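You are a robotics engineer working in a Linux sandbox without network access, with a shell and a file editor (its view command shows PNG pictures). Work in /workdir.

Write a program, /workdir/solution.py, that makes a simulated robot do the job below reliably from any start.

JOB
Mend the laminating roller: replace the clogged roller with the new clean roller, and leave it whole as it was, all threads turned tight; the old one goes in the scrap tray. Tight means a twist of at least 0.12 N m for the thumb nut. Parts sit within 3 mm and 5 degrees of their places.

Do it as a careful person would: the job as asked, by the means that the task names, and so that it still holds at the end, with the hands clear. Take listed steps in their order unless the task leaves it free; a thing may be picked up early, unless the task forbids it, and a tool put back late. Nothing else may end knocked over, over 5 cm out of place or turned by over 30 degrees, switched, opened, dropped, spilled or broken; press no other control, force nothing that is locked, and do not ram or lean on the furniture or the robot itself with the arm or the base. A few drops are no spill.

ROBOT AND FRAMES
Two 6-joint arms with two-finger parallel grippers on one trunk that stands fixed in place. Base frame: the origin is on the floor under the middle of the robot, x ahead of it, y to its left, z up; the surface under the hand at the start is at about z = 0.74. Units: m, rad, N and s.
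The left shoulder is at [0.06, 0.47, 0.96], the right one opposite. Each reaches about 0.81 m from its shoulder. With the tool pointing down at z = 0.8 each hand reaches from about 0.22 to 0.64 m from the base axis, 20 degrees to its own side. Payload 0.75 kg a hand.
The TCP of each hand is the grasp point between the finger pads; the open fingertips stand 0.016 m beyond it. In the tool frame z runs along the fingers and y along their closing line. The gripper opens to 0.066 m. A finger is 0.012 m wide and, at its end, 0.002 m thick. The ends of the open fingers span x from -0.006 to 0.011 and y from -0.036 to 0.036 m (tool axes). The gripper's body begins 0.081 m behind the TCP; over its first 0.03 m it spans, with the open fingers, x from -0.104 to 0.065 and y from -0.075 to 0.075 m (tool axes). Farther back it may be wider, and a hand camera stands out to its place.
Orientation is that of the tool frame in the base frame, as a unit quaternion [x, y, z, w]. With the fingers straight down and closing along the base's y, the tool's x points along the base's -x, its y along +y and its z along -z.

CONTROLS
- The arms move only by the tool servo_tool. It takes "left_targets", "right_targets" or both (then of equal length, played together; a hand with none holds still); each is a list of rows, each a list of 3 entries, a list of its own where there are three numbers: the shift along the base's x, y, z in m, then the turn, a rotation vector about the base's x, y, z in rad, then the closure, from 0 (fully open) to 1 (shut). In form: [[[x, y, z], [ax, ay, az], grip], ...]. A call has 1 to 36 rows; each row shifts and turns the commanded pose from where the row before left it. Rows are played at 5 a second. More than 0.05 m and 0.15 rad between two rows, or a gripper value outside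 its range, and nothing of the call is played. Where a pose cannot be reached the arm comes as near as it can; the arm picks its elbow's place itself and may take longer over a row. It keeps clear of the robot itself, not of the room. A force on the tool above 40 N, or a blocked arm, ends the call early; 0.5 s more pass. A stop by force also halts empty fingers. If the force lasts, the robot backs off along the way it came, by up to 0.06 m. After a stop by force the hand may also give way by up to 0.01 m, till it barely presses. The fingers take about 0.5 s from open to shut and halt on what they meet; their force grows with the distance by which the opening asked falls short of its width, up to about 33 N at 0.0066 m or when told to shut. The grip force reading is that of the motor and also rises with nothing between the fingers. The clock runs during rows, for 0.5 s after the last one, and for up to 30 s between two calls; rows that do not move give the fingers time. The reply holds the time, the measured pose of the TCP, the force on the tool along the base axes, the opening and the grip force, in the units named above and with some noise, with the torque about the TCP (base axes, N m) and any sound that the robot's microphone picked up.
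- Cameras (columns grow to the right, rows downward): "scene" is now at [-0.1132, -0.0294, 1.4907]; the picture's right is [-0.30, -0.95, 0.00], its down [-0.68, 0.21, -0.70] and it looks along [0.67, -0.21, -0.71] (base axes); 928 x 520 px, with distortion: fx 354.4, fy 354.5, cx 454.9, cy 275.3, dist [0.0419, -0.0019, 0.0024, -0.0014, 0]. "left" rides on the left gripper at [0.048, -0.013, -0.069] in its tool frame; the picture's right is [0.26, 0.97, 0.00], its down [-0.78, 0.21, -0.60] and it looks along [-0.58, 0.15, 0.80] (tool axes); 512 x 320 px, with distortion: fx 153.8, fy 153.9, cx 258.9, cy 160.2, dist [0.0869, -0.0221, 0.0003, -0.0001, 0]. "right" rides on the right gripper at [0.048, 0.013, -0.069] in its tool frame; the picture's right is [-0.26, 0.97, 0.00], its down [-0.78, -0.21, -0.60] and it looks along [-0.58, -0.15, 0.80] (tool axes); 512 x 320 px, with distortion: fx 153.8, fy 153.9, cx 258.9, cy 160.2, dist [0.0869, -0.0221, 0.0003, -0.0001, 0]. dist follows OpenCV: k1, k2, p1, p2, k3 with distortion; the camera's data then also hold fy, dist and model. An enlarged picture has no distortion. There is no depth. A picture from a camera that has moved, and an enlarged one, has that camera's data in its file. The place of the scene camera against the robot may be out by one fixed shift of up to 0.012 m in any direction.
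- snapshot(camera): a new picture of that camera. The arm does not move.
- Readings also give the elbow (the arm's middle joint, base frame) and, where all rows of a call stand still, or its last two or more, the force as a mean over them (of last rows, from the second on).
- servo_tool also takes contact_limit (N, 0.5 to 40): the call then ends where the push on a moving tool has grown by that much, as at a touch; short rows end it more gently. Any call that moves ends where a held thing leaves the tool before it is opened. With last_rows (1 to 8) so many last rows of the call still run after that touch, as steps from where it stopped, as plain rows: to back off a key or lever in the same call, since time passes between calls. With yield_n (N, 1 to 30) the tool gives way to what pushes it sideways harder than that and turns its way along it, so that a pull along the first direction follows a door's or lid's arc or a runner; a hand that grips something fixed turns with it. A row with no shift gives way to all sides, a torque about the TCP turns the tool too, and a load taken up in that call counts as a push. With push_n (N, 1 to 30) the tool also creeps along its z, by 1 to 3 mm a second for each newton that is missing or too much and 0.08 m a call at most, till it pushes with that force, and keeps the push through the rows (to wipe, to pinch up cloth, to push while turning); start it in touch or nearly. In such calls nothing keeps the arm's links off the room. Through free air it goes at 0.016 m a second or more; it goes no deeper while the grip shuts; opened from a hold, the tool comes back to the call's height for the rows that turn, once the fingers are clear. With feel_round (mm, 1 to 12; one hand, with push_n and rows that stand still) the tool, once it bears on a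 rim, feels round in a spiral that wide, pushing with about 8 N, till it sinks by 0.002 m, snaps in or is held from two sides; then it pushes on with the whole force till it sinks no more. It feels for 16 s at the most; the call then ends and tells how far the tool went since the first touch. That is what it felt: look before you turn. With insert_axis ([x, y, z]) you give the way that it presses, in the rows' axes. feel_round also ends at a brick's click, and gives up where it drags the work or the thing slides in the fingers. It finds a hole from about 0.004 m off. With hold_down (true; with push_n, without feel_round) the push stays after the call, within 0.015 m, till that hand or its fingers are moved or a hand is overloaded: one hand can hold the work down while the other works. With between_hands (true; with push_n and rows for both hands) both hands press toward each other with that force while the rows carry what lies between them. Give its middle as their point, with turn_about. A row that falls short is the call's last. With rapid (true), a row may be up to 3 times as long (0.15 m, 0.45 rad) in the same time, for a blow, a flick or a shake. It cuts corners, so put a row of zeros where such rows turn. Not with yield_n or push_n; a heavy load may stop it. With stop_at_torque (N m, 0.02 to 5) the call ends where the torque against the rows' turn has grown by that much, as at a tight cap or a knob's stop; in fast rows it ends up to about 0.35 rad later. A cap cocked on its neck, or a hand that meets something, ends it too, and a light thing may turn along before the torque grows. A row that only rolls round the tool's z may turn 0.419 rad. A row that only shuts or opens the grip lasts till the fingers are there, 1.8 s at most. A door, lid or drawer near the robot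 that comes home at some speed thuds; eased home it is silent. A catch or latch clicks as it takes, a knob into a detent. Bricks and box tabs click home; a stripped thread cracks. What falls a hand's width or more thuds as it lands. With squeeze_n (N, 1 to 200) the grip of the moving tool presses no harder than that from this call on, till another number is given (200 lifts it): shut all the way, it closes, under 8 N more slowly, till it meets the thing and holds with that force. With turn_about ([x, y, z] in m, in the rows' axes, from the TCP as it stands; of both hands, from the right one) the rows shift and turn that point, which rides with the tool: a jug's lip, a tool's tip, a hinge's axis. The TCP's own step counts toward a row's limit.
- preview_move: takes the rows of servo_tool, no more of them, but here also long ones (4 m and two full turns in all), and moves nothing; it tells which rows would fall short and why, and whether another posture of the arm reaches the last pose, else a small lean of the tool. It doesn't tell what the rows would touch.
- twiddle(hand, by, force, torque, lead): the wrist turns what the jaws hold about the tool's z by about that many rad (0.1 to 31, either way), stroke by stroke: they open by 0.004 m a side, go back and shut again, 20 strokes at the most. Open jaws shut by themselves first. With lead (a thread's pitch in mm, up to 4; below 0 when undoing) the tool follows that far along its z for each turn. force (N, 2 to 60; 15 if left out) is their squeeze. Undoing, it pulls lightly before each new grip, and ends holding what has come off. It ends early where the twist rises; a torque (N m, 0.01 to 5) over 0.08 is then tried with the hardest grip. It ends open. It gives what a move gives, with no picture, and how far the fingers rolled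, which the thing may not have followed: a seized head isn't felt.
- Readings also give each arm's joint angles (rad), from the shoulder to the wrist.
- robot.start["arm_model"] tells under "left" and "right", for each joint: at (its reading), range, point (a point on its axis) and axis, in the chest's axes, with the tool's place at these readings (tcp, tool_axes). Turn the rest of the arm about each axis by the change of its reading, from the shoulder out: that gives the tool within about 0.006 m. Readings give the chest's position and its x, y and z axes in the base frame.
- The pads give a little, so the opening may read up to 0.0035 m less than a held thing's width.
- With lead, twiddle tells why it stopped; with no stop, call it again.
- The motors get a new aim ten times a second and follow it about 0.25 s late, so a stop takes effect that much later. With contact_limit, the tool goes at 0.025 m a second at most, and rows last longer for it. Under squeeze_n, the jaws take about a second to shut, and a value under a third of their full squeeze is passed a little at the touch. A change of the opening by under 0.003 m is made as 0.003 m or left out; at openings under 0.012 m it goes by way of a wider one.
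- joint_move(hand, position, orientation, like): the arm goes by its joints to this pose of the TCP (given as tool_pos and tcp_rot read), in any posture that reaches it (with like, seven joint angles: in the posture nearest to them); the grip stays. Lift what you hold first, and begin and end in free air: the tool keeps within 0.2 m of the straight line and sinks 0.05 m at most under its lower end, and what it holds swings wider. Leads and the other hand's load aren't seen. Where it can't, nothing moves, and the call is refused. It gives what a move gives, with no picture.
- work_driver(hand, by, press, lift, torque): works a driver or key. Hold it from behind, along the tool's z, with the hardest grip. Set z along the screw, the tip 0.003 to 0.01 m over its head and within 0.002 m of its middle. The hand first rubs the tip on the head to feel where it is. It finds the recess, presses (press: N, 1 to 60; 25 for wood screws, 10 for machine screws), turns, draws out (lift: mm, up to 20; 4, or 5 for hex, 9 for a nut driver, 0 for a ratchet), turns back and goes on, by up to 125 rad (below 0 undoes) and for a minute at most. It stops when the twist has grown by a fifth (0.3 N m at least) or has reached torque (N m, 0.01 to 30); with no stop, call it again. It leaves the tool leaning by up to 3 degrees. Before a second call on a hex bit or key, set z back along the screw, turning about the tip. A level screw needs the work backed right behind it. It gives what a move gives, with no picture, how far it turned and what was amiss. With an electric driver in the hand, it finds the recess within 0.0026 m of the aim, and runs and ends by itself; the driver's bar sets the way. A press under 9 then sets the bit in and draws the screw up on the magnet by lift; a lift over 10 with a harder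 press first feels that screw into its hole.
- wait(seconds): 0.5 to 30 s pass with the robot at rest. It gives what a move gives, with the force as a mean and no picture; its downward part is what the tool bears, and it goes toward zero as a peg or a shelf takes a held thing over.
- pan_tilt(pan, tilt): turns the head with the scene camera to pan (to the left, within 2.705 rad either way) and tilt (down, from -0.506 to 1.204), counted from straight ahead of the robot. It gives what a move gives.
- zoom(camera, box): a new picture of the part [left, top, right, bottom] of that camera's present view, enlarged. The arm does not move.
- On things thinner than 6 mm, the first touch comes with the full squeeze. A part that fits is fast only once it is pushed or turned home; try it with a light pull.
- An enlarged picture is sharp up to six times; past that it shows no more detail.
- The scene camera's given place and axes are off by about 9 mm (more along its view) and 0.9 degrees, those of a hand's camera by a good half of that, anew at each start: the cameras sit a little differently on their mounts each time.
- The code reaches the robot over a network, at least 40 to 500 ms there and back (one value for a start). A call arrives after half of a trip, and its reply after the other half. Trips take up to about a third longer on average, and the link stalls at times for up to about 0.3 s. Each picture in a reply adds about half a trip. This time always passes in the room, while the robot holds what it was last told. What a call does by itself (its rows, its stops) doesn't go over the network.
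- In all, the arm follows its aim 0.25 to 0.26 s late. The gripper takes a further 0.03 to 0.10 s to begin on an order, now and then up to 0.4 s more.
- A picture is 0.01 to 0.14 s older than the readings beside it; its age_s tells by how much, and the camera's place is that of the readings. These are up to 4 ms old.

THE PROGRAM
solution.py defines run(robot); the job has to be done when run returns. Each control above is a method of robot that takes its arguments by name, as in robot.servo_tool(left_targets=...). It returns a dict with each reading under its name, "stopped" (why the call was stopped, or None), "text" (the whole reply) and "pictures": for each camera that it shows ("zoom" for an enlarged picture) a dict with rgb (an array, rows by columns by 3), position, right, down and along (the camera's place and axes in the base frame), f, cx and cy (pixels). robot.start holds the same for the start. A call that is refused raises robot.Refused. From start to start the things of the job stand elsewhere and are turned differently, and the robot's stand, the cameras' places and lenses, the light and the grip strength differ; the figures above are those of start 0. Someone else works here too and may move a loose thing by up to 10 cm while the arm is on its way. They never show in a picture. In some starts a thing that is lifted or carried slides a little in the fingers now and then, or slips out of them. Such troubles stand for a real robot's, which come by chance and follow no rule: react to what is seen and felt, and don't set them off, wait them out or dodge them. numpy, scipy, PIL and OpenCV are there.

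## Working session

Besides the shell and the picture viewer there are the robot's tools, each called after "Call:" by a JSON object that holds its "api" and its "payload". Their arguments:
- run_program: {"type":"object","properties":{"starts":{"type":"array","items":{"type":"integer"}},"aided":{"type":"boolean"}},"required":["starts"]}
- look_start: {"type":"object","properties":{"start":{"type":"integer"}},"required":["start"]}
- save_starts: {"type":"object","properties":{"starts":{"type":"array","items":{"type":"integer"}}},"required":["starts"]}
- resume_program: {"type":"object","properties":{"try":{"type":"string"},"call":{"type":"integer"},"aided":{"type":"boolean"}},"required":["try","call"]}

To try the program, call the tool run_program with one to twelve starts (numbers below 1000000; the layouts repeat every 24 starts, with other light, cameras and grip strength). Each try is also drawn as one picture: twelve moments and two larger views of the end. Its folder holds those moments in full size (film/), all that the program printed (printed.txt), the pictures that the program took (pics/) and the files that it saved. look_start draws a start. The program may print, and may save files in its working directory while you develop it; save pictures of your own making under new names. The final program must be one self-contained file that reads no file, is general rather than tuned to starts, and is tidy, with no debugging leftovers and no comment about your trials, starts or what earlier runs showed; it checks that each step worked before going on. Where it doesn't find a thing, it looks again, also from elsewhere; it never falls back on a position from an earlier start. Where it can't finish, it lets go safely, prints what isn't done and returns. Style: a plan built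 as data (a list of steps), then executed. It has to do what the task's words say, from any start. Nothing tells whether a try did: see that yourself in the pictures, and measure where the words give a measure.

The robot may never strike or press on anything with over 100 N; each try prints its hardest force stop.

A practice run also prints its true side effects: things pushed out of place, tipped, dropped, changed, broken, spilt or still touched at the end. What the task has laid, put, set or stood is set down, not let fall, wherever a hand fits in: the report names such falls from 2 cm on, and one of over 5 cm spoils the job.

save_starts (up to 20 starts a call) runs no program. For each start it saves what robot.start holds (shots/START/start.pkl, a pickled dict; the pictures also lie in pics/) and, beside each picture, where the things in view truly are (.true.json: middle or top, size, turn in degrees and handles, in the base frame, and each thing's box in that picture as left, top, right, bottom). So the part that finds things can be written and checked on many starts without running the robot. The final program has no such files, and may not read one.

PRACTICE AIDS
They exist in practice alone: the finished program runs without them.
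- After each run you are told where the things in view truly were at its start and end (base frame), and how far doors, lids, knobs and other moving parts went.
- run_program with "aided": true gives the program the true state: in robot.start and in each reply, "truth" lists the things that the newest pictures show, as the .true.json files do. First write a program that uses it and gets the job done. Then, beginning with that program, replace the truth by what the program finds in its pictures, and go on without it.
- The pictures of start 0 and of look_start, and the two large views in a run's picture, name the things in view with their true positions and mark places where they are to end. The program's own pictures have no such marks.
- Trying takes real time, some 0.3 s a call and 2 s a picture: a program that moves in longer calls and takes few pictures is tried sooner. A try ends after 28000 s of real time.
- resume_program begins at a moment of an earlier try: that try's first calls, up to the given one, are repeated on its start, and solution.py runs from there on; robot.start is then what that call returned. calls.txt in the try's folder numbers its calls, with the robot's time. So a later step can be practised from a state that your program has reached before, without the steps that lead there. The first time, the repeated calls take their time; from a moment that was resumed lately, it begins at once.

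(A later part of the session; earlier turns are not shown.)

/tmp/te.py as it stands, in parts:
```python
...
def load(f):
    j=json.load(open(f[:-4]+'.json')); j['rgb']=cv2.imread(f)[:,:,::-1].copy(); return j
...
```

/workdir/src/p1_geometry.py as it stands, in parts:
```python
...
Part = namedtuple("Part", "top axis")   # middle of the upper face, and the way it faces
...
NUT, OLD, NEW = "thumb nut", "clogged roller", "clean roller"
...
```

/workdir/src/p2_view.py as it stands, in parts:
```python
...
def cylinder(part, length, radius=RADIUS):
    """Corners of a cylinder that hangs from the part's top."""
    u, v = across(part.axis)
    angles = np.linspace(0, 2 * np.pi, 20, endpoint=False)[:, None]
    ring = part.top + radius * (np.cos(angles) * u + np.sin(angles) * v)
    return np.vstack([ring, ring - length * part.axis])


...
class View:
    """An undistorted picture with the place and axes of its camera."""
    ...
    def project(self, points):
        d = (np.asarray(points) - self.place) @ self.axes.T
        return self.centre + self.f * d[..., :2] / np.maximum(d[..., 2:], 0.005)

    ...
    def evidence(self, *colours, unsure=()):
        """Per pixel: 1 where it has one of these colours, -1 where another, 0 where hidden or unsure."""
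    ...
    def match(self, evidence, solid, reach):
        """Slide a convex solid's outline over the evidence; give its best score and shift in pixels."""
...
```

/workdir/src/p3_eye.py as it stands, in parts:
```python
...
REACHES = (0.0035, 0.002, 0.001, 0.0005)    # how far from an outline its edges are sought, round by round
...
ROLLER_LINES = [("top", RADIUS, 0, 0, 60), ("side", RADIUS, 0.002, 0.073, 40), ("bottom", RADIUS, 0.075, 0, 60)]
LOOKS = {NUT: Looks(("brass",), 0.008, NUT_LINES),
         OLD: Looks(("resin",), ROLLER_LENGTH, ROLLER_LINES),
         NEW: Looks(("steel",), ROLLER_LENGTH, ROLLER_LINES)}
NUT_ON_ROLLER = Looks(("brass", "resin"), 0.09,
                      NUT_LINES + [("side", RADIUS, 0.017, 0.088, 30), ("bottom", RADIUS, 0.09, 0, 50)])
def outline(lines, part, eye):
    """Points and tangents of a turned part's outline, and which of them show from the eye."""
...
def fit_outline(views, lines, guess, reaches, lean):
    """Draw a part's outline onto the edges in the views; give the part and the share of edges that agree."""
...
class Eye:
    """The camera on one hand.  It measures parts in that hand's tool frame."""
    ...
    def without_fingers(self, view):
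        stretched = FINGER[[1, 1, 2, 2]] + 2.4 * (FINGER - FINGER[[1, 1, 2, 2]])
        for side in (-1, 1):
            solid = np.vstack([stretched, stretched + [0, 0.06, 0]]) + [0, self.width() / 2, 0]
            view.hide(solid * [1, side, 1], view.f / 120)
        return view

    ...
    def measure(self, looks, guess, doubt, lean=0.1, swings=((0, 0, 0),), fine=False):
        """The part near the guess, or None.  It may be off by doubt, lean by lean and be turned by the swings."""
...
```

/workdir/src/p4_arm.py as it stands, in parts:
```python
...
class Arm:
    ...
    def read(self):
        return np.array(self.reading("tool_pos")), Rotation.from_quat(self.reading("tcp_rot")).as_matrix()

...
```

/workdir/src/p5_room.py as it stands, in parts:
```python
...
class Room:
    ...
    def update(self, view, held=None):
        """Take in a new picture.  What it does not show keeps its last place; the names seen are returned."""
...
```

Call:
{"api": "run_program", "payload": {"starts": [48,56,57,63,66,68]}}

```text
start 48: the program ran to its end; ended at 682 s after 472 calls; force stops 0; side effects: none; picture: runs/026_start48/film.png
truly, at the start (base frame, m): clean roller middle [0.496, -0.131, 0.777], turned 160.0 degrees; thumb nut middle [0.425, -0.13, 0.853], turned -90.0 degrees; clogged roller middle [0.425, -0.13, 0.807], turned -90.0 degrees; scrap top [0.35, -0.01, 0.744], turned -90.0 degrees; scrap tray middle [0.35, -0.01, 0.756], turned -90.0 degrees; roller stand middle [0.515, -0.01, 0.755], turned -90.0 degrees; silicone cup middle [0.305, -0.59, 0.77], turned -90.0 degrees; gasket middle [0.465, -0.555, 0.749], turned -90.0 degrees; roller leaflet middle [0.677, -0.176, 0.873], turned -84.0 degrees
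truly, at the end (base frame, m): clean roller middle [0.425, -0.13, 0.807], turned -27.0 degrees; thumb nut middle [0.425, -0.13, 0.853], turned 14.0 degrees; clogged roller middle [0.356, -0.01, 0.781], turned -47.0 degrees; scrap top [0.35, -0.01, 0.744], turned -90.0 degrees; rag middle [0.569, 0.499, 0.963], its own corners [[0.404, 0.668, 0.964], [0.401, 0.345, 0.963], [0.724, 0.336, 0.964], [0.727, 0.66, 0.963]], 100% lying open; top tool chest drawer middle [0.469, 0.55, 0.872], slid to 0.0 (shut 0.0, open 0.375); silicone cup middle [0.305, -0.59, 0.77], turned -90.0 degrees; second tool chest drawer middle [0.469, 0.55, 0.779], slid to 0.0 (shut 0.0, open 0.375); gasket middle [0.465, -0.555, 0.749], turned -90.0 degrees; vacuum gauge middle [0.303, -0.735, 0.776], turned -90.0 degrees
truly, parts that move: top tool chest drawer slides from 0 (shut) to 375 (open) mm: 0 at the start, 0 to 0 on the way, 0 at the end; second tool chest drawer slides from 0 (shut) to 375 (open) mm: 0 at the start, 0 to 0 on the way, 0 at the end
TROUBLE in put_clean_roller_on call 172 : the clean roller does not show in the fingers
TROUBLE in put_clean_roller_on call 205 : the clean roller does not show in the fingers
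TROUBLE in put_clean_roller_on call 224 : the clean roller does not show in the fingers
  fed clean roller hops 1 foot-tip [ 0.3 -1.9 -5.5]
  fed thumb nut hops 1 foot-tip [-0.6  0.4 -4.3]
DONE calls 472 sim 681 real 1125

start 56: the program ran to its end; ended at 645 s after 453 calls; force stops 0; side effects: none; picture: runs/026_start56/film.png
truly, at the start (base frame, m): clean roller middle [0.504, -0.181, 0.777], turned 94.0 degrees; thumb nut middle [0.525, -0.13, 0.853], turned -90.0 degrees; clogged roller middle [0.525, -0.13, 0.807], turned -90.0 degrees; scrap top [0.45, -0.01, 0.744], turned -90.0 degrees; scrap tray middle [0.45, -0.01, 0.756], turned -90.0 degrees; silicone cup middle [0.405, -0.59, 0.77], turned -90.0 degrees; gasket middle [0.565, -0.555, 0.749], turned -90.0 degrees
truly, at the end (base frame, m): clean roller middle [0.525, -0.13, 0.807], turned -90.0 degrees; thumb nut middle [0.525, -0.13, 0.853], turned 139.0 degrees; clogged roller middle [0.451, -0.011, 0.781], turned -122.0 degrees; scrap top [0.45, -0.01, 0.744], turned -90.0 degrees; top tool chest drawer middle [0.569, 0.55, 0.872], slid to 0.0 (shut 0.0, open 0.375); rag middle [0.669, 0.499, 0.963], its own corners [[0.503, 0.668, 0.964], [0.501, 0.345, 0.963], [0.824, 0.336, 0.964], [0.826, 0.66, 0.963]], 100% lying open; silicone cup middle [0.405, -0.59, 0.77], turned -90.0 degrees; second tool chest drawer middle [0.569, 0.55, 0.779], slid to 0.0 (shut 0.0, open 0.375); vacuum gauge middle [0.403, -0.735, 0.776], turned -90.0 degrees; gasket middle [0.565, -0.555, 0.749], turned -90.0 degrees
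truly, parts that move: top tool chest drawer slides from 0 (shut) to 375 (open) mm: 0 at the start, 0 to 0 on the way, 0 at the end; second tool chest drawer slides from 0 (shut) to 375 (open) mm: 0 at the start, 0 to 0 on the way, 0 at the end
  fed clean roller hops 1 foot-tip [-0.2 -0.1 -8. ]
  fed thumb nut hops 1 foot-tip [ 0.2 -0.2 -3.6]
DONE calls 453 sim 645 real 1070

start 57: the program ran to its end; ended at 520 s after 282 calls; force stops 1, the hardest at 40 N; side effects: lr roller is still touched; picture: runs/026_start57/film.png
truly, at the start (base frame, m): clean roller middle [0.568, 0.041, 0.752], turned 31.0 degrees; thumb nut middle [0.425, -0.03, 0.853], turned -90.0 degrees; clogged roller middle [0.425, -0.03, 0.807], turned -90.0 degrees; scrap top [0.394, 0.074, 0.744], turned -171.0 degrees; scrap tray middle [0.394, 0.074, 0.756], turned -171.0 degrees; gasket middle [0.465, -0.455, 0.749], turned -90.0 degrees; silicone cup middle [0.305, -0.49, 0.77], turned -90.0 degrees; roller leaflet middle [0.708, -0.038, 0.873], turned -85.0 degrees; roller stand middle [0.525, 0.108, 0.755], turned -67.0 degrees
truly, at the end (base frame, m): clean roller middle [0.244, 0.041, 0.886], turned -77.0 degrees; thumb nut middle [0.311, -0.094, 0.747], turned 4.0 degrees; clogged roller middle [0.426, 0.075, 0.781], turned -58.0 degrees; scrap top [0.394, 0.074, 0.744], turned -171.0 degrees; scrap tray middle [0.394, 0.074, 0.756], turned -171.0 degrees; roller stand middle [0.524, 0.11, 0.755], turned -66.0 degrees; silicone cup middle [0.305, -0.49, 0.77], turned -90.0 degrees; vacuum gauge middle [0.303, -0.635, 0.776], turned -90.0 degrees; gasket middle [0.465, -0.455, 0.749], turned -90.0 degrees; vacuum pot middle [0.46, -0.66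, 0.782], turned -90.0 degrees
truly, parts that move: top tool chest drawer slides from 0 (shut) to 375 (open) mm: 0 at the start, 0 to 0 on the way, 0 at the end; second tool chest drawer slides from 0 (shut) to 375 (open) mm: 0 at the start, 0 to 0 on the way, 0 at the end
TROUBLE in scrap_old_roller call 155 : stopped in row 3 (left hand): the force on the tool passed its limit at 40 N (the readings are from after the stop); the commanded pose is now the measured one
TROUBLE in recover call 156 : the clogged roller slipped out of the fingers
TROUBLE in put_clean_roller_on call 227 : the clean roller met something on its way down
TROUBLE in put_clean_roller_on call 238 : the clean roller met something on its way down
TROUBLE in put_clean_roller_on call 249 : the clean roller met something on its way down
TROUBLE in put_clean_roller_on call 260 : the clean roller met something on its way down
TROUBLE in put_clean_roller_on call 271 : the clean roller met something on its way down
TROUBLE in give_up call 282 : the clean roller met something on its way down
NOT DONE slide the clean roller on the axle

start 63: the program ran to its end; ended at 718 s after 493 calls; force stops 0; side effects: none; picture: runs/026_start63/film.png
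truly, at the start (base frame, m): clean roller middle [0.309, -0.167, 0.777], turned 165.0 degrees; thumb nut middle [0.475, -0.08, 0.853], turned -90.0 degrees; clogged roller middle [0.475, -0.08, 0.807], turned -90.0 degrees; scrap top [0.443, 0.044, 0.744], turned -95.0 degrees; scrap tray middle [0.443, 0.044, 0.756], turned -95.0 degrees; gasket middle [0.515, -0.505, 0.749], turned -90.0 degrees; silicone cup middle [0.355, -0.54, 0.77], turned -90.0 degrees; roller stand middle [0.565, 0.04, 0.755], turned -90.0 degrees; roller leaflet middle [0.724, -0.118, 0.873], turned -87.0 degrees; vacuum gauge middle [0.353, -0.685, 0.776], turned -90.0 degrees
truly, at the end (base frame, m): clean roller middle [0.475, -0.08, 0.807], turned 98.0 degrees; thumb nut middle [0.475, -0.08, 0.853], turned 142.0 degrees; clogged roller middle [0.442, 0.047, 0.781], turned -134.0 degrees; scrap top [0.443, 0.044, 0.744], turned -95.0 degrees; top tool chest drawer middle [0.519, 0.6, 0.872], slid to 0.0 (shut 0.0, open 0.375); rag middle [0.619, 0.549, 0.963], its own corners [[0.454, 0.718, 0.964], [0.451, 0.395, 0.963], [0.774, 0.386, 0.964], [0.777, 0.71, 0.963]], 100% lying open; silicone cup middle [0.355, -0.54, 0.77], turned -90.0 degrees; vacuum gauge middle [0.353, -0.685, 0.776], turned -90.0 degrees; second tool chest drawer middle [0.519, 0.6, 0.779], slid to 0.0 (shut 0.0, open 0.375); gasket middle [0.515, -0.505, 0.749], turned -90.0 degrees
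truly, parts that move: top tool chest drawer slides from 0 (shut) to 375 (open) mm: 0 at the start, 0 to 0 on the way, 0 at the end; second tool chest drawer slides from 0 (shut) to 375 (open) mm: 0 at the start, 0 to 0 on the way, 0 at the end
  fed clean roller hops 1 foot-tip [ 1.2  0.4 -7.5]
  fed thumb nut hops 2 foot-tip [-0.2  0.5 -3. ]
DONE calls 493 sim 718 real 1205

start 66: the program ran to its end; ended at 667 s after 469 calls; force stops 0; side effects: none; picture: runs/026_start66/film.png
truly, at the start (base frame, m): clean roller middle [0.629, 0.111, 0.777], turned 140.0 degrees; thumb nut middle [0.475, -0.08, 0.853], turned -90.0 degrees; clogged roller middle [0.475, -0.08, 0.807], turned -90.0 degrees; scrap top [0.4, 0.04, 0.744], turned -90.0 degrees; top tool chest drawer middle [0.519, 0.6, 0.872], slid to 0.0 (shut 0.0, open 0.375); second tool chest drawer middle [0.519, 0.6, 0.779], slid to 0.0 (shut 0.0, open 0.375); rag middle [0.619, 0.549, 0.963], its own corners [[0.453, 0.718, 0.964], [0.451, 0.395, 0.963], [0.774, 0.386, 0.964], [0.776, 0.71, 0.963]], 100% lying open; third tool chest drawer middle [0.519, 0.6, 0.685], slid to 0.0 (shut 0.0, open 0.375); scrap tray middle [0.4, 0.04, 0.756], turned -90.0 degrees
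truly, at the end (base frame, m): clean roller middle [0.475, -0.08, 0.807], turned 59.0 degrees; thumb nut middle [0.475, -0.08, 0.853], turned 143.0 degrees; clogged roller middle [0.401, 0.051, 0.781], turned -13.0 degrees; scrap top [0.4, 0.04, 0.744], turned -90.0 degrees; top tool chest drawer middle [0.519, 0.6, 0.872], slid to 0.0 (shut 0.0, open 0.375); rag middle [0.619, 0.549, 0.963], its own corners [[0.453, 0.718, 0.964], [0.451, 0.395, 0.963], [0.774, 0.386, 0.964], [0.776, 0.71, 0.963]], 100% lying open; silicone cup middle [0.355, -0.54, 0.77], turned -90.0 degrees; vacuum gauge middle [0.353, -0.685, 0.776], turned -90.0 degrees; second tool chest drawer middle [0.519, 0.6, 0.779], slid to 0.0 (shut 0.0, open 0.375); gasket middle [0.515, -0.505, 0.749], turned -90.0 degrees
truly, parts that move: top tool chest drawer slides from 0 (shut) to 375 (open) mm: 0 at the start, 0 to 0 on the way, 0 at the end; second tool chest drawer slides from 0 (shut) to 375 (open) mm: 0 at the start, 0 to 0 on the way, 0 at the end; third tool chest drawer slides from 0 (shut) to 375 (open) mm: 0 at the start, 0 to 0 on the way, 0 at the end
  fed clean roller hops 2 foot-tip [ 0.8 -0.3 -7.5]
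  fed thumb nut hops 3 foot-tip [-0.4  0.8 -3.1]
DONE calls 469 sim 666 real 1140

start 68: the program ran to its end; ended at 423 s after 228 calls; force stops 0; side effects: none; picture: runs/026_start68/film.png
truly, at the start (base frame, m): clean roller middle [0.563, 0.256, 0.777], turned -131.0 degrees; thumb nut middle [0.425, 0.07, 0.853], turned -90.0 degrees; clogged roller middle [0.425, 0.07, 0.807], turned -90.0 degrees; scrap top [0.543, 0.054, 0.744], turned -167.0 degrees; scrap tray middle [0.543, 0.054, 0.756], turned -167.0 degrees; silicone cup middle [0.305, -0.39, 0.77], turned -90.0 degrees; roller stand middle [0.515, 0.19, 0.755], turned -90.0 degrees; gasket middle [0.465, -0.355, 0.749], turned -90.0 degrees
truly, at the end (base frame, m): clean roller middle [0.356, 0.107, 0.777], turned -152.0 degrees; thumb nut middle [0.29, 0.09, 0.747], turned -15.0 degrees; clogged roller middle [0.548, 0.056, 0.781], turned -86.0 degrees; scrap top [0.543, 0.054, 0.744], turned -167.0 degrees; vacuum gauge middle [0.303, -0.535, 0.776], turned -90.0 degrees; silicone cup middle [0.305, -0.39, 0.77], turned -90.0 degrees; rag middle [0.569, 0.699, 0.963], its own corners [[0.404, 0.868, 0.964], [0.401, 0.545, 0.963], [0.724, 0.536, 0.964], [0.727, 0.86, 0.963]], 100% lying open; vacuum pot middle [0.46, -0.56, 0.782], turned -90.0 degrees; top tool chest drawer middle [0.469, 0.75, 0.872], slid to 0.0 (shut 0.0, open 0.375); fittings board middle [0.303, -0.62, 0.749], turned -90.0 degrees; gasket middle [0.465, -0.355, 0.749], turned -90.0 degrees
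truly, parts that move: top tool chest drawer slides from 0 (shut) to 375 (open) mm: 0 at the start, 0 to 0 on the way, 0 at the end
TROUBLE in put_clean_roller_on call 177 : the clean roller does not show in the fingers
TROUBLE in put_clean_roller_on call 183 : the clean roller does not show in the fingers
TROUBLE in put_clean_roller_on call 189 : the clean roller does not show in the fingers
TROUBLE in put_clean_roller_on call 195 : the clean roller does not show in the fingers
TROUBLE in put_clean_roller_on call 201 : the clean roller does not show in the fingers
NOT DONE slide the clean roller on the axle
```

```bash
cd /workdir; grep -n -E 'step 5' runs/026_start68/log.txt; awk '/#### step 5/,0' runs/026_start68/log.txt | cut -c1-190 | head -60; echo; awk '/#### step 5/,/#### step 6/' runs/026_start48/log.txt | grep -v -E '^[0-9]+ ' | cut -c1-190; cat /tmp/te.py | head -50
```

```text
191:#### step 5 slide the clean roller on the axle call 157
#### step 5 slide the clean roller on the axle call 157
  look 10 axle [423.8  68.8] tray [545.   55.2] stand [511.6 188.3] {'clean': [559.0, 256.0, 778.0], 'thumb': [291.0, 88.0, 747.0], 'clogg': [548.0, 56.0, 778.0]}
> grip
159 300 l grip/jaws [547.1  71.1 867.1] F [-0.7, 0.0, -0.7] Mz 0.0 w 0.0477  
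160 303 l travel/move [546.2  71.2 927.6] F [-3.9, 2.8, -2.0] Mz 0.04 w 0.0477  
161 309 l travel/move [553.5 252.4 936.7] F [2.3, -2.0, 0.4] Mz -0.04 w 0.0477  
162 312 l travel/move [549.6 254.4 858.8] F [0.5, -0.7, -0.9] Mz -0.02 w 0.0477  
> sight
  fit 24 ('steel',) off [ 6.2 -0.3  0.8] top [10.8 -0.8 42.3] axis [-25.1  -0.6 -51.5] foot [ 43.7   0.  109.7] agree 1.00
  < sight [558.3 256.6 816. ] lean [0.9 0.7 0. ]
164 315 l grip/move [552.2 254.  816.5] F [2.4, -2.0, -0.4] Mz -0.01 w 0.0477  
> sight
  fit 25 ('steel',) off [-0.7  0.5  1. ] top [-6.4  0.6  4.3] axis [-24.5  -0.2 -51.8] foot [25.6  0.9 72.1] agree 0.96
  < sight [559.  257.5 815.4] lean [0.5 0.8 0. ]
166 318 l grip/move [558.8 258.2 795.8] F [-0.1, 0.5, -0.5] Mz 0.0 w 0.0477  
> sight
  fit 26 ('steel',) off [-0.9  1.   0.7] top [ -9.3   0.3 -17. ] axis [-25.5  -0.1 -51.3] foot [24.   0.4 50.2] agree 0.81
  < sight [559.4 258.8 815.2] lean [0.8 0.1 0. ]
168 320 l grip/settle [558.6 257.7 788.6] F [0.2, 0.5, -0.3] Mz 0.09 w 0.0477  
169 321 l grip/settle [560.2 258.7 788.8] F [-1.0, 0.8, -0.1] Mz 0.07 w 0.0477  
170 323 l grip/jaws [560.3 258.6 789. ] F [-0.5, 0.9, -1.0] Mz 0.05 w 0.0236  
  < grip left clean roller tilt 0.45 score 1.65 q [-29.8  41.   85.2  30.1  40.8 -73.6] offset [3.4 3.4 0.2]
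171 325 l pick/move [559.2 259.1 835.9] F [-0.4, 0.3, -1.4] Mz -0.04 w 0.0236  
  fit 27 ('steel',) off [-0.8  0.   1.1] top [-11.8   0.  -23.9] axis [-25.6   0.1 -51.2] foot [21.7 -0.1 43.2] agree 0.81
173 329 l travel/move [558.3 259.5 929.8] F [-2.1, 0.9, -1.9] Mz 0.0 w 0.0236  
174 335 l travel/move [426.8  70.8 931.6] F [0.0, -0.1, -1.7] Mz 0.06 w 0.0236  
175 337 l travel/move [426.1  73.7 928.9] F [0.0, -0.4, -0.9] Mz 0.04 w 0.0236  
  fit 28 ('steel',) off None top None axis None foot None agree 0.00
  fit 29 ('steel',) off None top None axis None foot None agree 0.00
## TROUBLE in put_clean_roller_on call 177 : the clean roller does not show in the fingers
178 340 l recover/move [427.4  73.3 930.6] F [1.1, -1.3, -1.1] Mz -0.01 w 0.0236  
  fit 30 ('steel',) off None top None axis None foot None agree 0.00
  fit 31 ('steel',) off None top None axis None foot None agree 0.00
181 344 l travel/move [425.2  72.4 928.6] F [1.2, -0.7, -2.2] Mz 0.0 w 0.0236  
  fit 32 ('steel',) off None top None axis None foot None agree 0.00
  fit 33 ('steel',) off None top None axis None foot None agree 0.00
## TROUBLE in put_clean_roller_on call 183 : the clean roller does not show in the fingers
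184 347 l recover/move [426.1  71.5 932.9] F [-0.6, 0.9, -1.3] Mz 0.07 w 0.0236  
  fit 34 ('steel',) off None top None axis None foot None agree 0.00
  fit 35 ('steel',) off None top None axis None foot None agree 0.00
187 351 l travel/move [425.8  73.8 927.8] F [0.8, -0.1, -1.2] Mz -0.05 w 0.0236  
  fit 36 ('steel',) off None top None axis None foot None agree 0.00
  fit 37 ('steel',) off None top None axis None foot None agree 0.00
## TROUBLE in put_clean_roller_on call 189 : the clean roller does not show in the fingers
190 354 l recover/move [427.5  73.3 930.7] F [1.7, -2.1, -0.8] Mz 0.04 w 0.0236  
  fit 38 ('steel',) off None top None axis None foot None agree 0.00
  fit 39 ('steel',) off None top None axis None foot None agree 0.00
193 358 l travel/move [423.7  71.3 928.7] F [1.3, -0.5, -2.4] Mz 0.03 w 0.0236  
  fit 40 ('steel',) off None top None axis None foot None agree 0.00
  fit 41 ('steel',) off None top None axis None foot None agree 0.00
## TROUBLE in put_clean_roller_on call 195 : the clean roller does not show in the fingers
196 361 l recover/move [426.1  70.7 931.4] F [2.4, -2.9, -0.8] Mz 0.03 w 0.0236  
  fit 42 ('steel',) off None top None axis None foot None agree 0.00
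  fit 43 ('steel',) off None top None axis None foot None agree 0.00
199 365 l travel/move [426.4  72.4 930.7] F [2.2, -2.2, -1.2] Mz 0.02 w 0.0236  
  fit 44 ('steel',) off None top None axis None foot None agree 0.00
  fit 45 ('steel',) off None top None axis None foot None agree 0.00
## TROUBLE in put_clean_roller_on call 201 : the clean roller does not show in the fingers
202 368 l recover/move [426.3  72.4 930.7] F [1.5, -1.1, -0.3] Mz -0.03 w 0.0236  
  fit 46 ('steel',) off None top None axis None foot None agree 0.00

#### step 5 slide the clean roller on the axle call 147
  look 7 axle [ 428.1 -131.8] tray [358.2 -11.5] stand [517.4 -10.7] {'clean?': [501.0, -133.0, 778.0], 'thumb?': [315.0, -152.0, 747.0], 'clogg?': [358.0, -12.0, 782.0]}
> grip
> sight
  fit 21 ('steel',) off [1.2 8.1 5.6] top [ 7.6  6.7 52.2] axis [-29.   -1.6 -49.4] foot [ 45.5   8.8 116.9] agree 0.98
  < sight [ 494.6 -133.6  812.5] lean [ 0.2 -1.3  0. ]
> sight
  fit 22 ('steel',) off [-1.   0.3  0.5] top [-7.   1.5  8.3] axis [-31.6   0.  -47.8] foot [34.3  1.5 70.9] agree 0.95
  < sight [ 493.9 -132.8  812.5] lean [-0.6 -1.   0. ]
> sight
  fit 23 ('steel',) off [-0.3  0.4 -0.3] top [-12.8  -1.3 -17. ] axis [-33.    0.2 -46.8] foot [30.4 -1.6 44.3] agree 0.92
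  < sight [ 493.6 -133.2  813. ] lean [ 0.2 -1.3  0. ]
  < grip right clean roller tilt 0.60 score 0.78 q [  26.1   51.3   68.7   38.6   64.  -104.3] offset [-1.2  3.6 -2. ]
  fit 24 ('steel',) off [-0.9 -0.3  1.1] top [-15.9  -0.3 -21.7] axis [-32.5  -0.4 -47.2] foot [26.7  0.3 40. ] agree 0.95
  fit 25 ('steel',) off None top None axis None foot None agree 0.00
  fit 26 ('steel',) off None top None axis None foot None agree 0.00
## TROUBLE in put_clean_roller_on call 172 : the clean roller does not show in the fingers
  fit 27 ('steel',) off None top None axis None foot None agree 0.00
  fit 28 ('steel',) off None top None axis None foot None agree 0.00
  fit 29 ('steel',) off [1.2 0.1 1.5] top [-14.7  -0.2 -20.2] axis [-31.5  -0.5 -47.9] foot [26.5  0.4 42.5] agree 0.70
> feel_down
  < feel_down aim [ 425.5 -125.9  912.2] touch [ 0.7 -0.1 -0.2] end [ 0.   0.3 -2.3]
> feel_down
  < feel_down aim [ 424.5 -125.9  912.2] touch None end [ 0.9 -1.1 -6.6]
  fit 30 ('steel',) off None top None axis None foot None agree 0.00
  fit 31 ('steel',) off None top None axis None foot None agree 0.00
## TROUBLE in put_clean_roller_on call 205 : the clean roller does not show in the fingers
  fit 32 ('steel',) off None top None axis None foot None agree 0.00
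  fit 33 ('steel',) off None top None axis None foot None agree 0.00
  fit 34 ('steel',) off [-0.3  0.1  0.3] top [-15.   -0.1 -19.9] axis [-31.5  -0.4 -47.8] foot [26.3  0.4 42.7] agree 0.72
> feel_down
  < feel_down aim [ 425.3 -125.5  912.3] touch None end [ 0.2 -1.3 -7.8]
  fit 35 ('steel',) off None top None axis None foot None agree 0.00
  fit 36 ('steel',) off None top None axis None foot None agree 0.00
## TROUBLE in put_clean_roller_on call 224 : the clean roller does not show in the fingers
  fit 37 ('steel',) off None top None axis None foot None agree 0.00
  fit 38 ('steel',) off None top None axis None foot None agree 0.00
  fit 39 ('steel',) off [-0.4  0.   0.7] top [-15.4  -0.1 -19.2] axis [-31.6  -0.3 -47.8] foot [26.   0.3 43.3] agree 0.73
> feel_down
  < feel_down aim [ 425.  -124.9  912.6] touch None end [-0.  -1.2 -7. ]
  fit 40 ('steel',) off [-2.3 -0.3 -0.2] top [-17.7  -0.4 -19.5] axis [-32.1  -0.5 -47.4] foot [24.3  0.2 42.6] agree 0.70
##   fed clean roller hops 1 foot-tip [ 0.3 -1.9 -5.5]
> lower
  < lower above -1.2
> sight
  fit 41 ('steel',) off [ 3.4  0.3 -3.2] top [ 8.   0.9 41.9] axis [-31.3   0.5 -48. ] foot [ 48.9   0.3 104.8] agree 0.95
  < sight [ 424.5 -122.6  850.9] lean [ 4.7 -0.7  0. ]
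#### step 6 screw the thumb nut on and tighten it call 257
import pickle,json,time
exec(''.join(open('/workdir/src/'+f).read() for f in ('p1_geometry.py','p2_view.py','p3_eye.py')))
np.set_printoptions(precision=2,suppress=True,linewidth=200)
def load(f):
    j=json.load(open(f[:-4]+'.json')); j['rgb']=cv2.imread(f)[:,:,::-1].copy(); return j
m=pickle.load(open('runs/021_start1/state.pkl','rb'))[1]
class L:
    def zoom(s,*a): return s.pic
l=L(); e=Eye(l,'right'); e.bench=bench_colour(load('runs/021_start1/pics/142_right.png')['rgb'])
pics=iter([load('runs/016_start1/pics/006_zoom.png'),load('runs/016_start1/pics/007_zoom.png')]); l.zoom=lambda *a: next(pics); l.state={'right_gripper_width':0.066}
print('calib',e.calibrate(),e.place*1000,m[0]*1000); del l.zoom
F=fit_outline; last={}
def fit_outline(views,shape,*a):
    r=F(views,shape,*a); last.update(v=views[0]); last[id(r[0])]=r; return r
M=View.match
def match(s,*a): r=M(s,*a); last['sc']=max(last.get('sc',-1),r[0]); return r
View.match=match
ims=[]; rng=np.random.default_rng(0)
for f,name,shape,w,c,a in (('021_start1/pics/143',OLD,LOOKS[OLD],.053,[-12,1,24],[-.55,0,-.83]),('021_start1/pics/149',OLD,LOOKS[OLD],.053,[-15,1,-25],[-.55,0,-.83]),('021_start1/pics/156',OLD,LOOKS[OLD],.0236,[-15,0,-26],[-.55,0,-.83]),('021_start1/pics/165',OLD,LOOKS[OLD],.0236,[-15,0,-26],[-.55,0,-.83]),
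   ('016_start1/pics/011',NUT,NUT_ON_ROLLER,.066,[0,0,30],[0,0,-1]),('016_start1/pics/037',NUT,LOOKS[NUT],.036,[0,0,4],[0,0,-1])):
    l.pic=load(f'runs/{f}_zoom.png'); l.state={'right_gripper_width':w}; out=[]; t0=time.time()
    for i in range(6):
        last['sc']=-1; d=0.02 if w>0.06 or '143' in f else 0.008
        r=e.measure(shape,Part(np.array(c)/1000+rng.normal(size=3)*d/4,unit(a+rng.normal(size=3)*0.03)),d,lean=0.1 if shape is not LOOKS[NUT] else 0.01,swings=grid([-.06,0,.06],[-.06,0,.06],[0]) if shape is NUT_ON_ROLLER else [(0,0,0)])
        if r: out.append(np.r_[r.top*1000,r.axis*57.3,below_top(r,KINDS[name].length)*1000,last[id(r)][1],last['sc']])
    out=np.array(out); print(f,len(out),'%.2fs'%((time.time()-t0)/6),out.mean(0),'\n     sd',out.std(0))
    v=last['v']; P,_,ok=outline(shape.lines,r,v.place); im=(255*(v.rgb/255.)**.7).astype(np.uint8); im[v.hidden>0,2]=140
    for p in v.project(P[ok]): cv2.circle(im,(int(p[0]*16),int(p[1]*16)),14,(0,255,0),-1,cv2.LINE_AA,4)
    ims.append(im)
cv2.imwrite('/tmp/p.png',np.vstack([np.hstack(ims[:3]),np.hstack(ims[3:])])[:,:,::-1])
```

```bash
cd /workdir; mkdir -p dev; cat > dev/fits.py <<'EOF'
"""replay saved fits: from dev.fits import *"""
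import pickle,glob,sys,time
exec(''.join(open('/workdir/src/'+f).read() for f in ('p1_geometry.py','p2_view.py','p3_eye.py')))
np.set_printoptions(precision=1,suppress=True,linewidth=200)
class L:
    def __init__(s,d): s.d=d; s.i=0; s.state={d['hand']+'_gripper_width':d['width']}
    def zoom(s,*a):
        p=s.d['pics'][min(s.i,len(s.d['pics'])-1)]; s.i+=1; return p
def looks_of(d):
    c=d['colours']
    if c[0]=='brass': return NUT_ON_ROLLER if len(c)>1 else LOOKS[NUT]
    return LOOKS[OLD] if c[0]=='resin' else LOOKS[NEW]
def eye_of(d):
    e=Eye(L(d),d['hand']); e.place,e.axes,e.bench=d['place'],d['axes'],d['bench']; return e
def replay(f,guess=None,**kk):
    d=pickle.load(open(f,'rb')); e=eye_of(d); k=dict(d['k']); k.update(kk)
    if len(d['pics'])<3: k.pop('fine',None)
    return d,e,e.measure(looks_of(d),guess or Part(*d['guess']),d['doubt'],**k)
def draw(d,parts,i=0,hidden=True,gamma=.7):
    e=eye_of(d); v=View(d['pics'][i],e.place,e.axes,e.bench); e.without_fingers(v)
    im=(255*(v.rgb/255.)**gamma).astype(np.uint8).copy()
    if hidden: im[v.hidden>0,2]=110
    for r,col in zip(parts,((0,255,0),(255,0,0),(255,255,0))):
        if r is None: continue
        P,_,ok=outline(looks_of(d).lines,Part(*r),v.place)
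        for p in v.project(P[ok]): cv2.circle(im,(int(p[0]*16),int(p[1]*16)),14,col,-1,cv2.LINE_AA,4)
    return im,v
def save(ims,cols,path='/tmp/p.png',w=None):
    if w: ims=[cv2.resize(i,(w,int(w*i.shape[0]/i.shape[1])),interpolation=cv2.INTER_AREA) for i in ims]
    ims=list(ims)+[np.zeros_like(ims[0])]*(-len(ims)%cols)
    cv2.imwrite(path,np.vstack([np.hstack(ims[i:i+cols]) for i in range(0,len(ims),cols)])[:,:,::-1])
EOF
cat > /tmp/a.py <<'EOF'
exec(open('/workdir/dev/fits.py').read())
ims=[]
for f in ('026_start68/fit027','026_start68/fit028','026_start48/fit025','026_start48/fit030','025_start1/fit028','026_start66/fit030'):
    d=pickle.load(open(f'/workdir/runs/{f}.pkl','rb')); im,v=draw(d,[d['r'],d['guess']],hidden=False); ims.append(im)
    ev=v.evidence('steel',unsure=('tray','other')); ims.append(np.repeat(((ev+1)*127).astype(np.uint8)[...,None],3,2))
    print(f,d['colours'],v.match(ev,cylinder(Part(*d['guess']),.075),1)[0], fit_outline([v],ROLLER_LINES,Part(*d['guess']),REACHES[2:],.1)[1])
save(ims,4,w=400)
EOF
python /tmp/a.py
```

```text
026_start68/fit027 ('steel',) 0.41233357787132263 0.8125
026_start68/fit028 ('steel',) 0.1792408525943756 0.8076923076923077
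026_start48/fit025 ('steel',) 0.23989102244377136 0.9081632653061225
026_start48/fit030 ('steel',) 0.2263667732477188 0.7744360902255639
025_start1/fit028 ('steel',) 0.3598501682281494 0.8396946564885496
026_start66/fit030 ('brass',) -0.31502053141593933 0.4189189189189189
```

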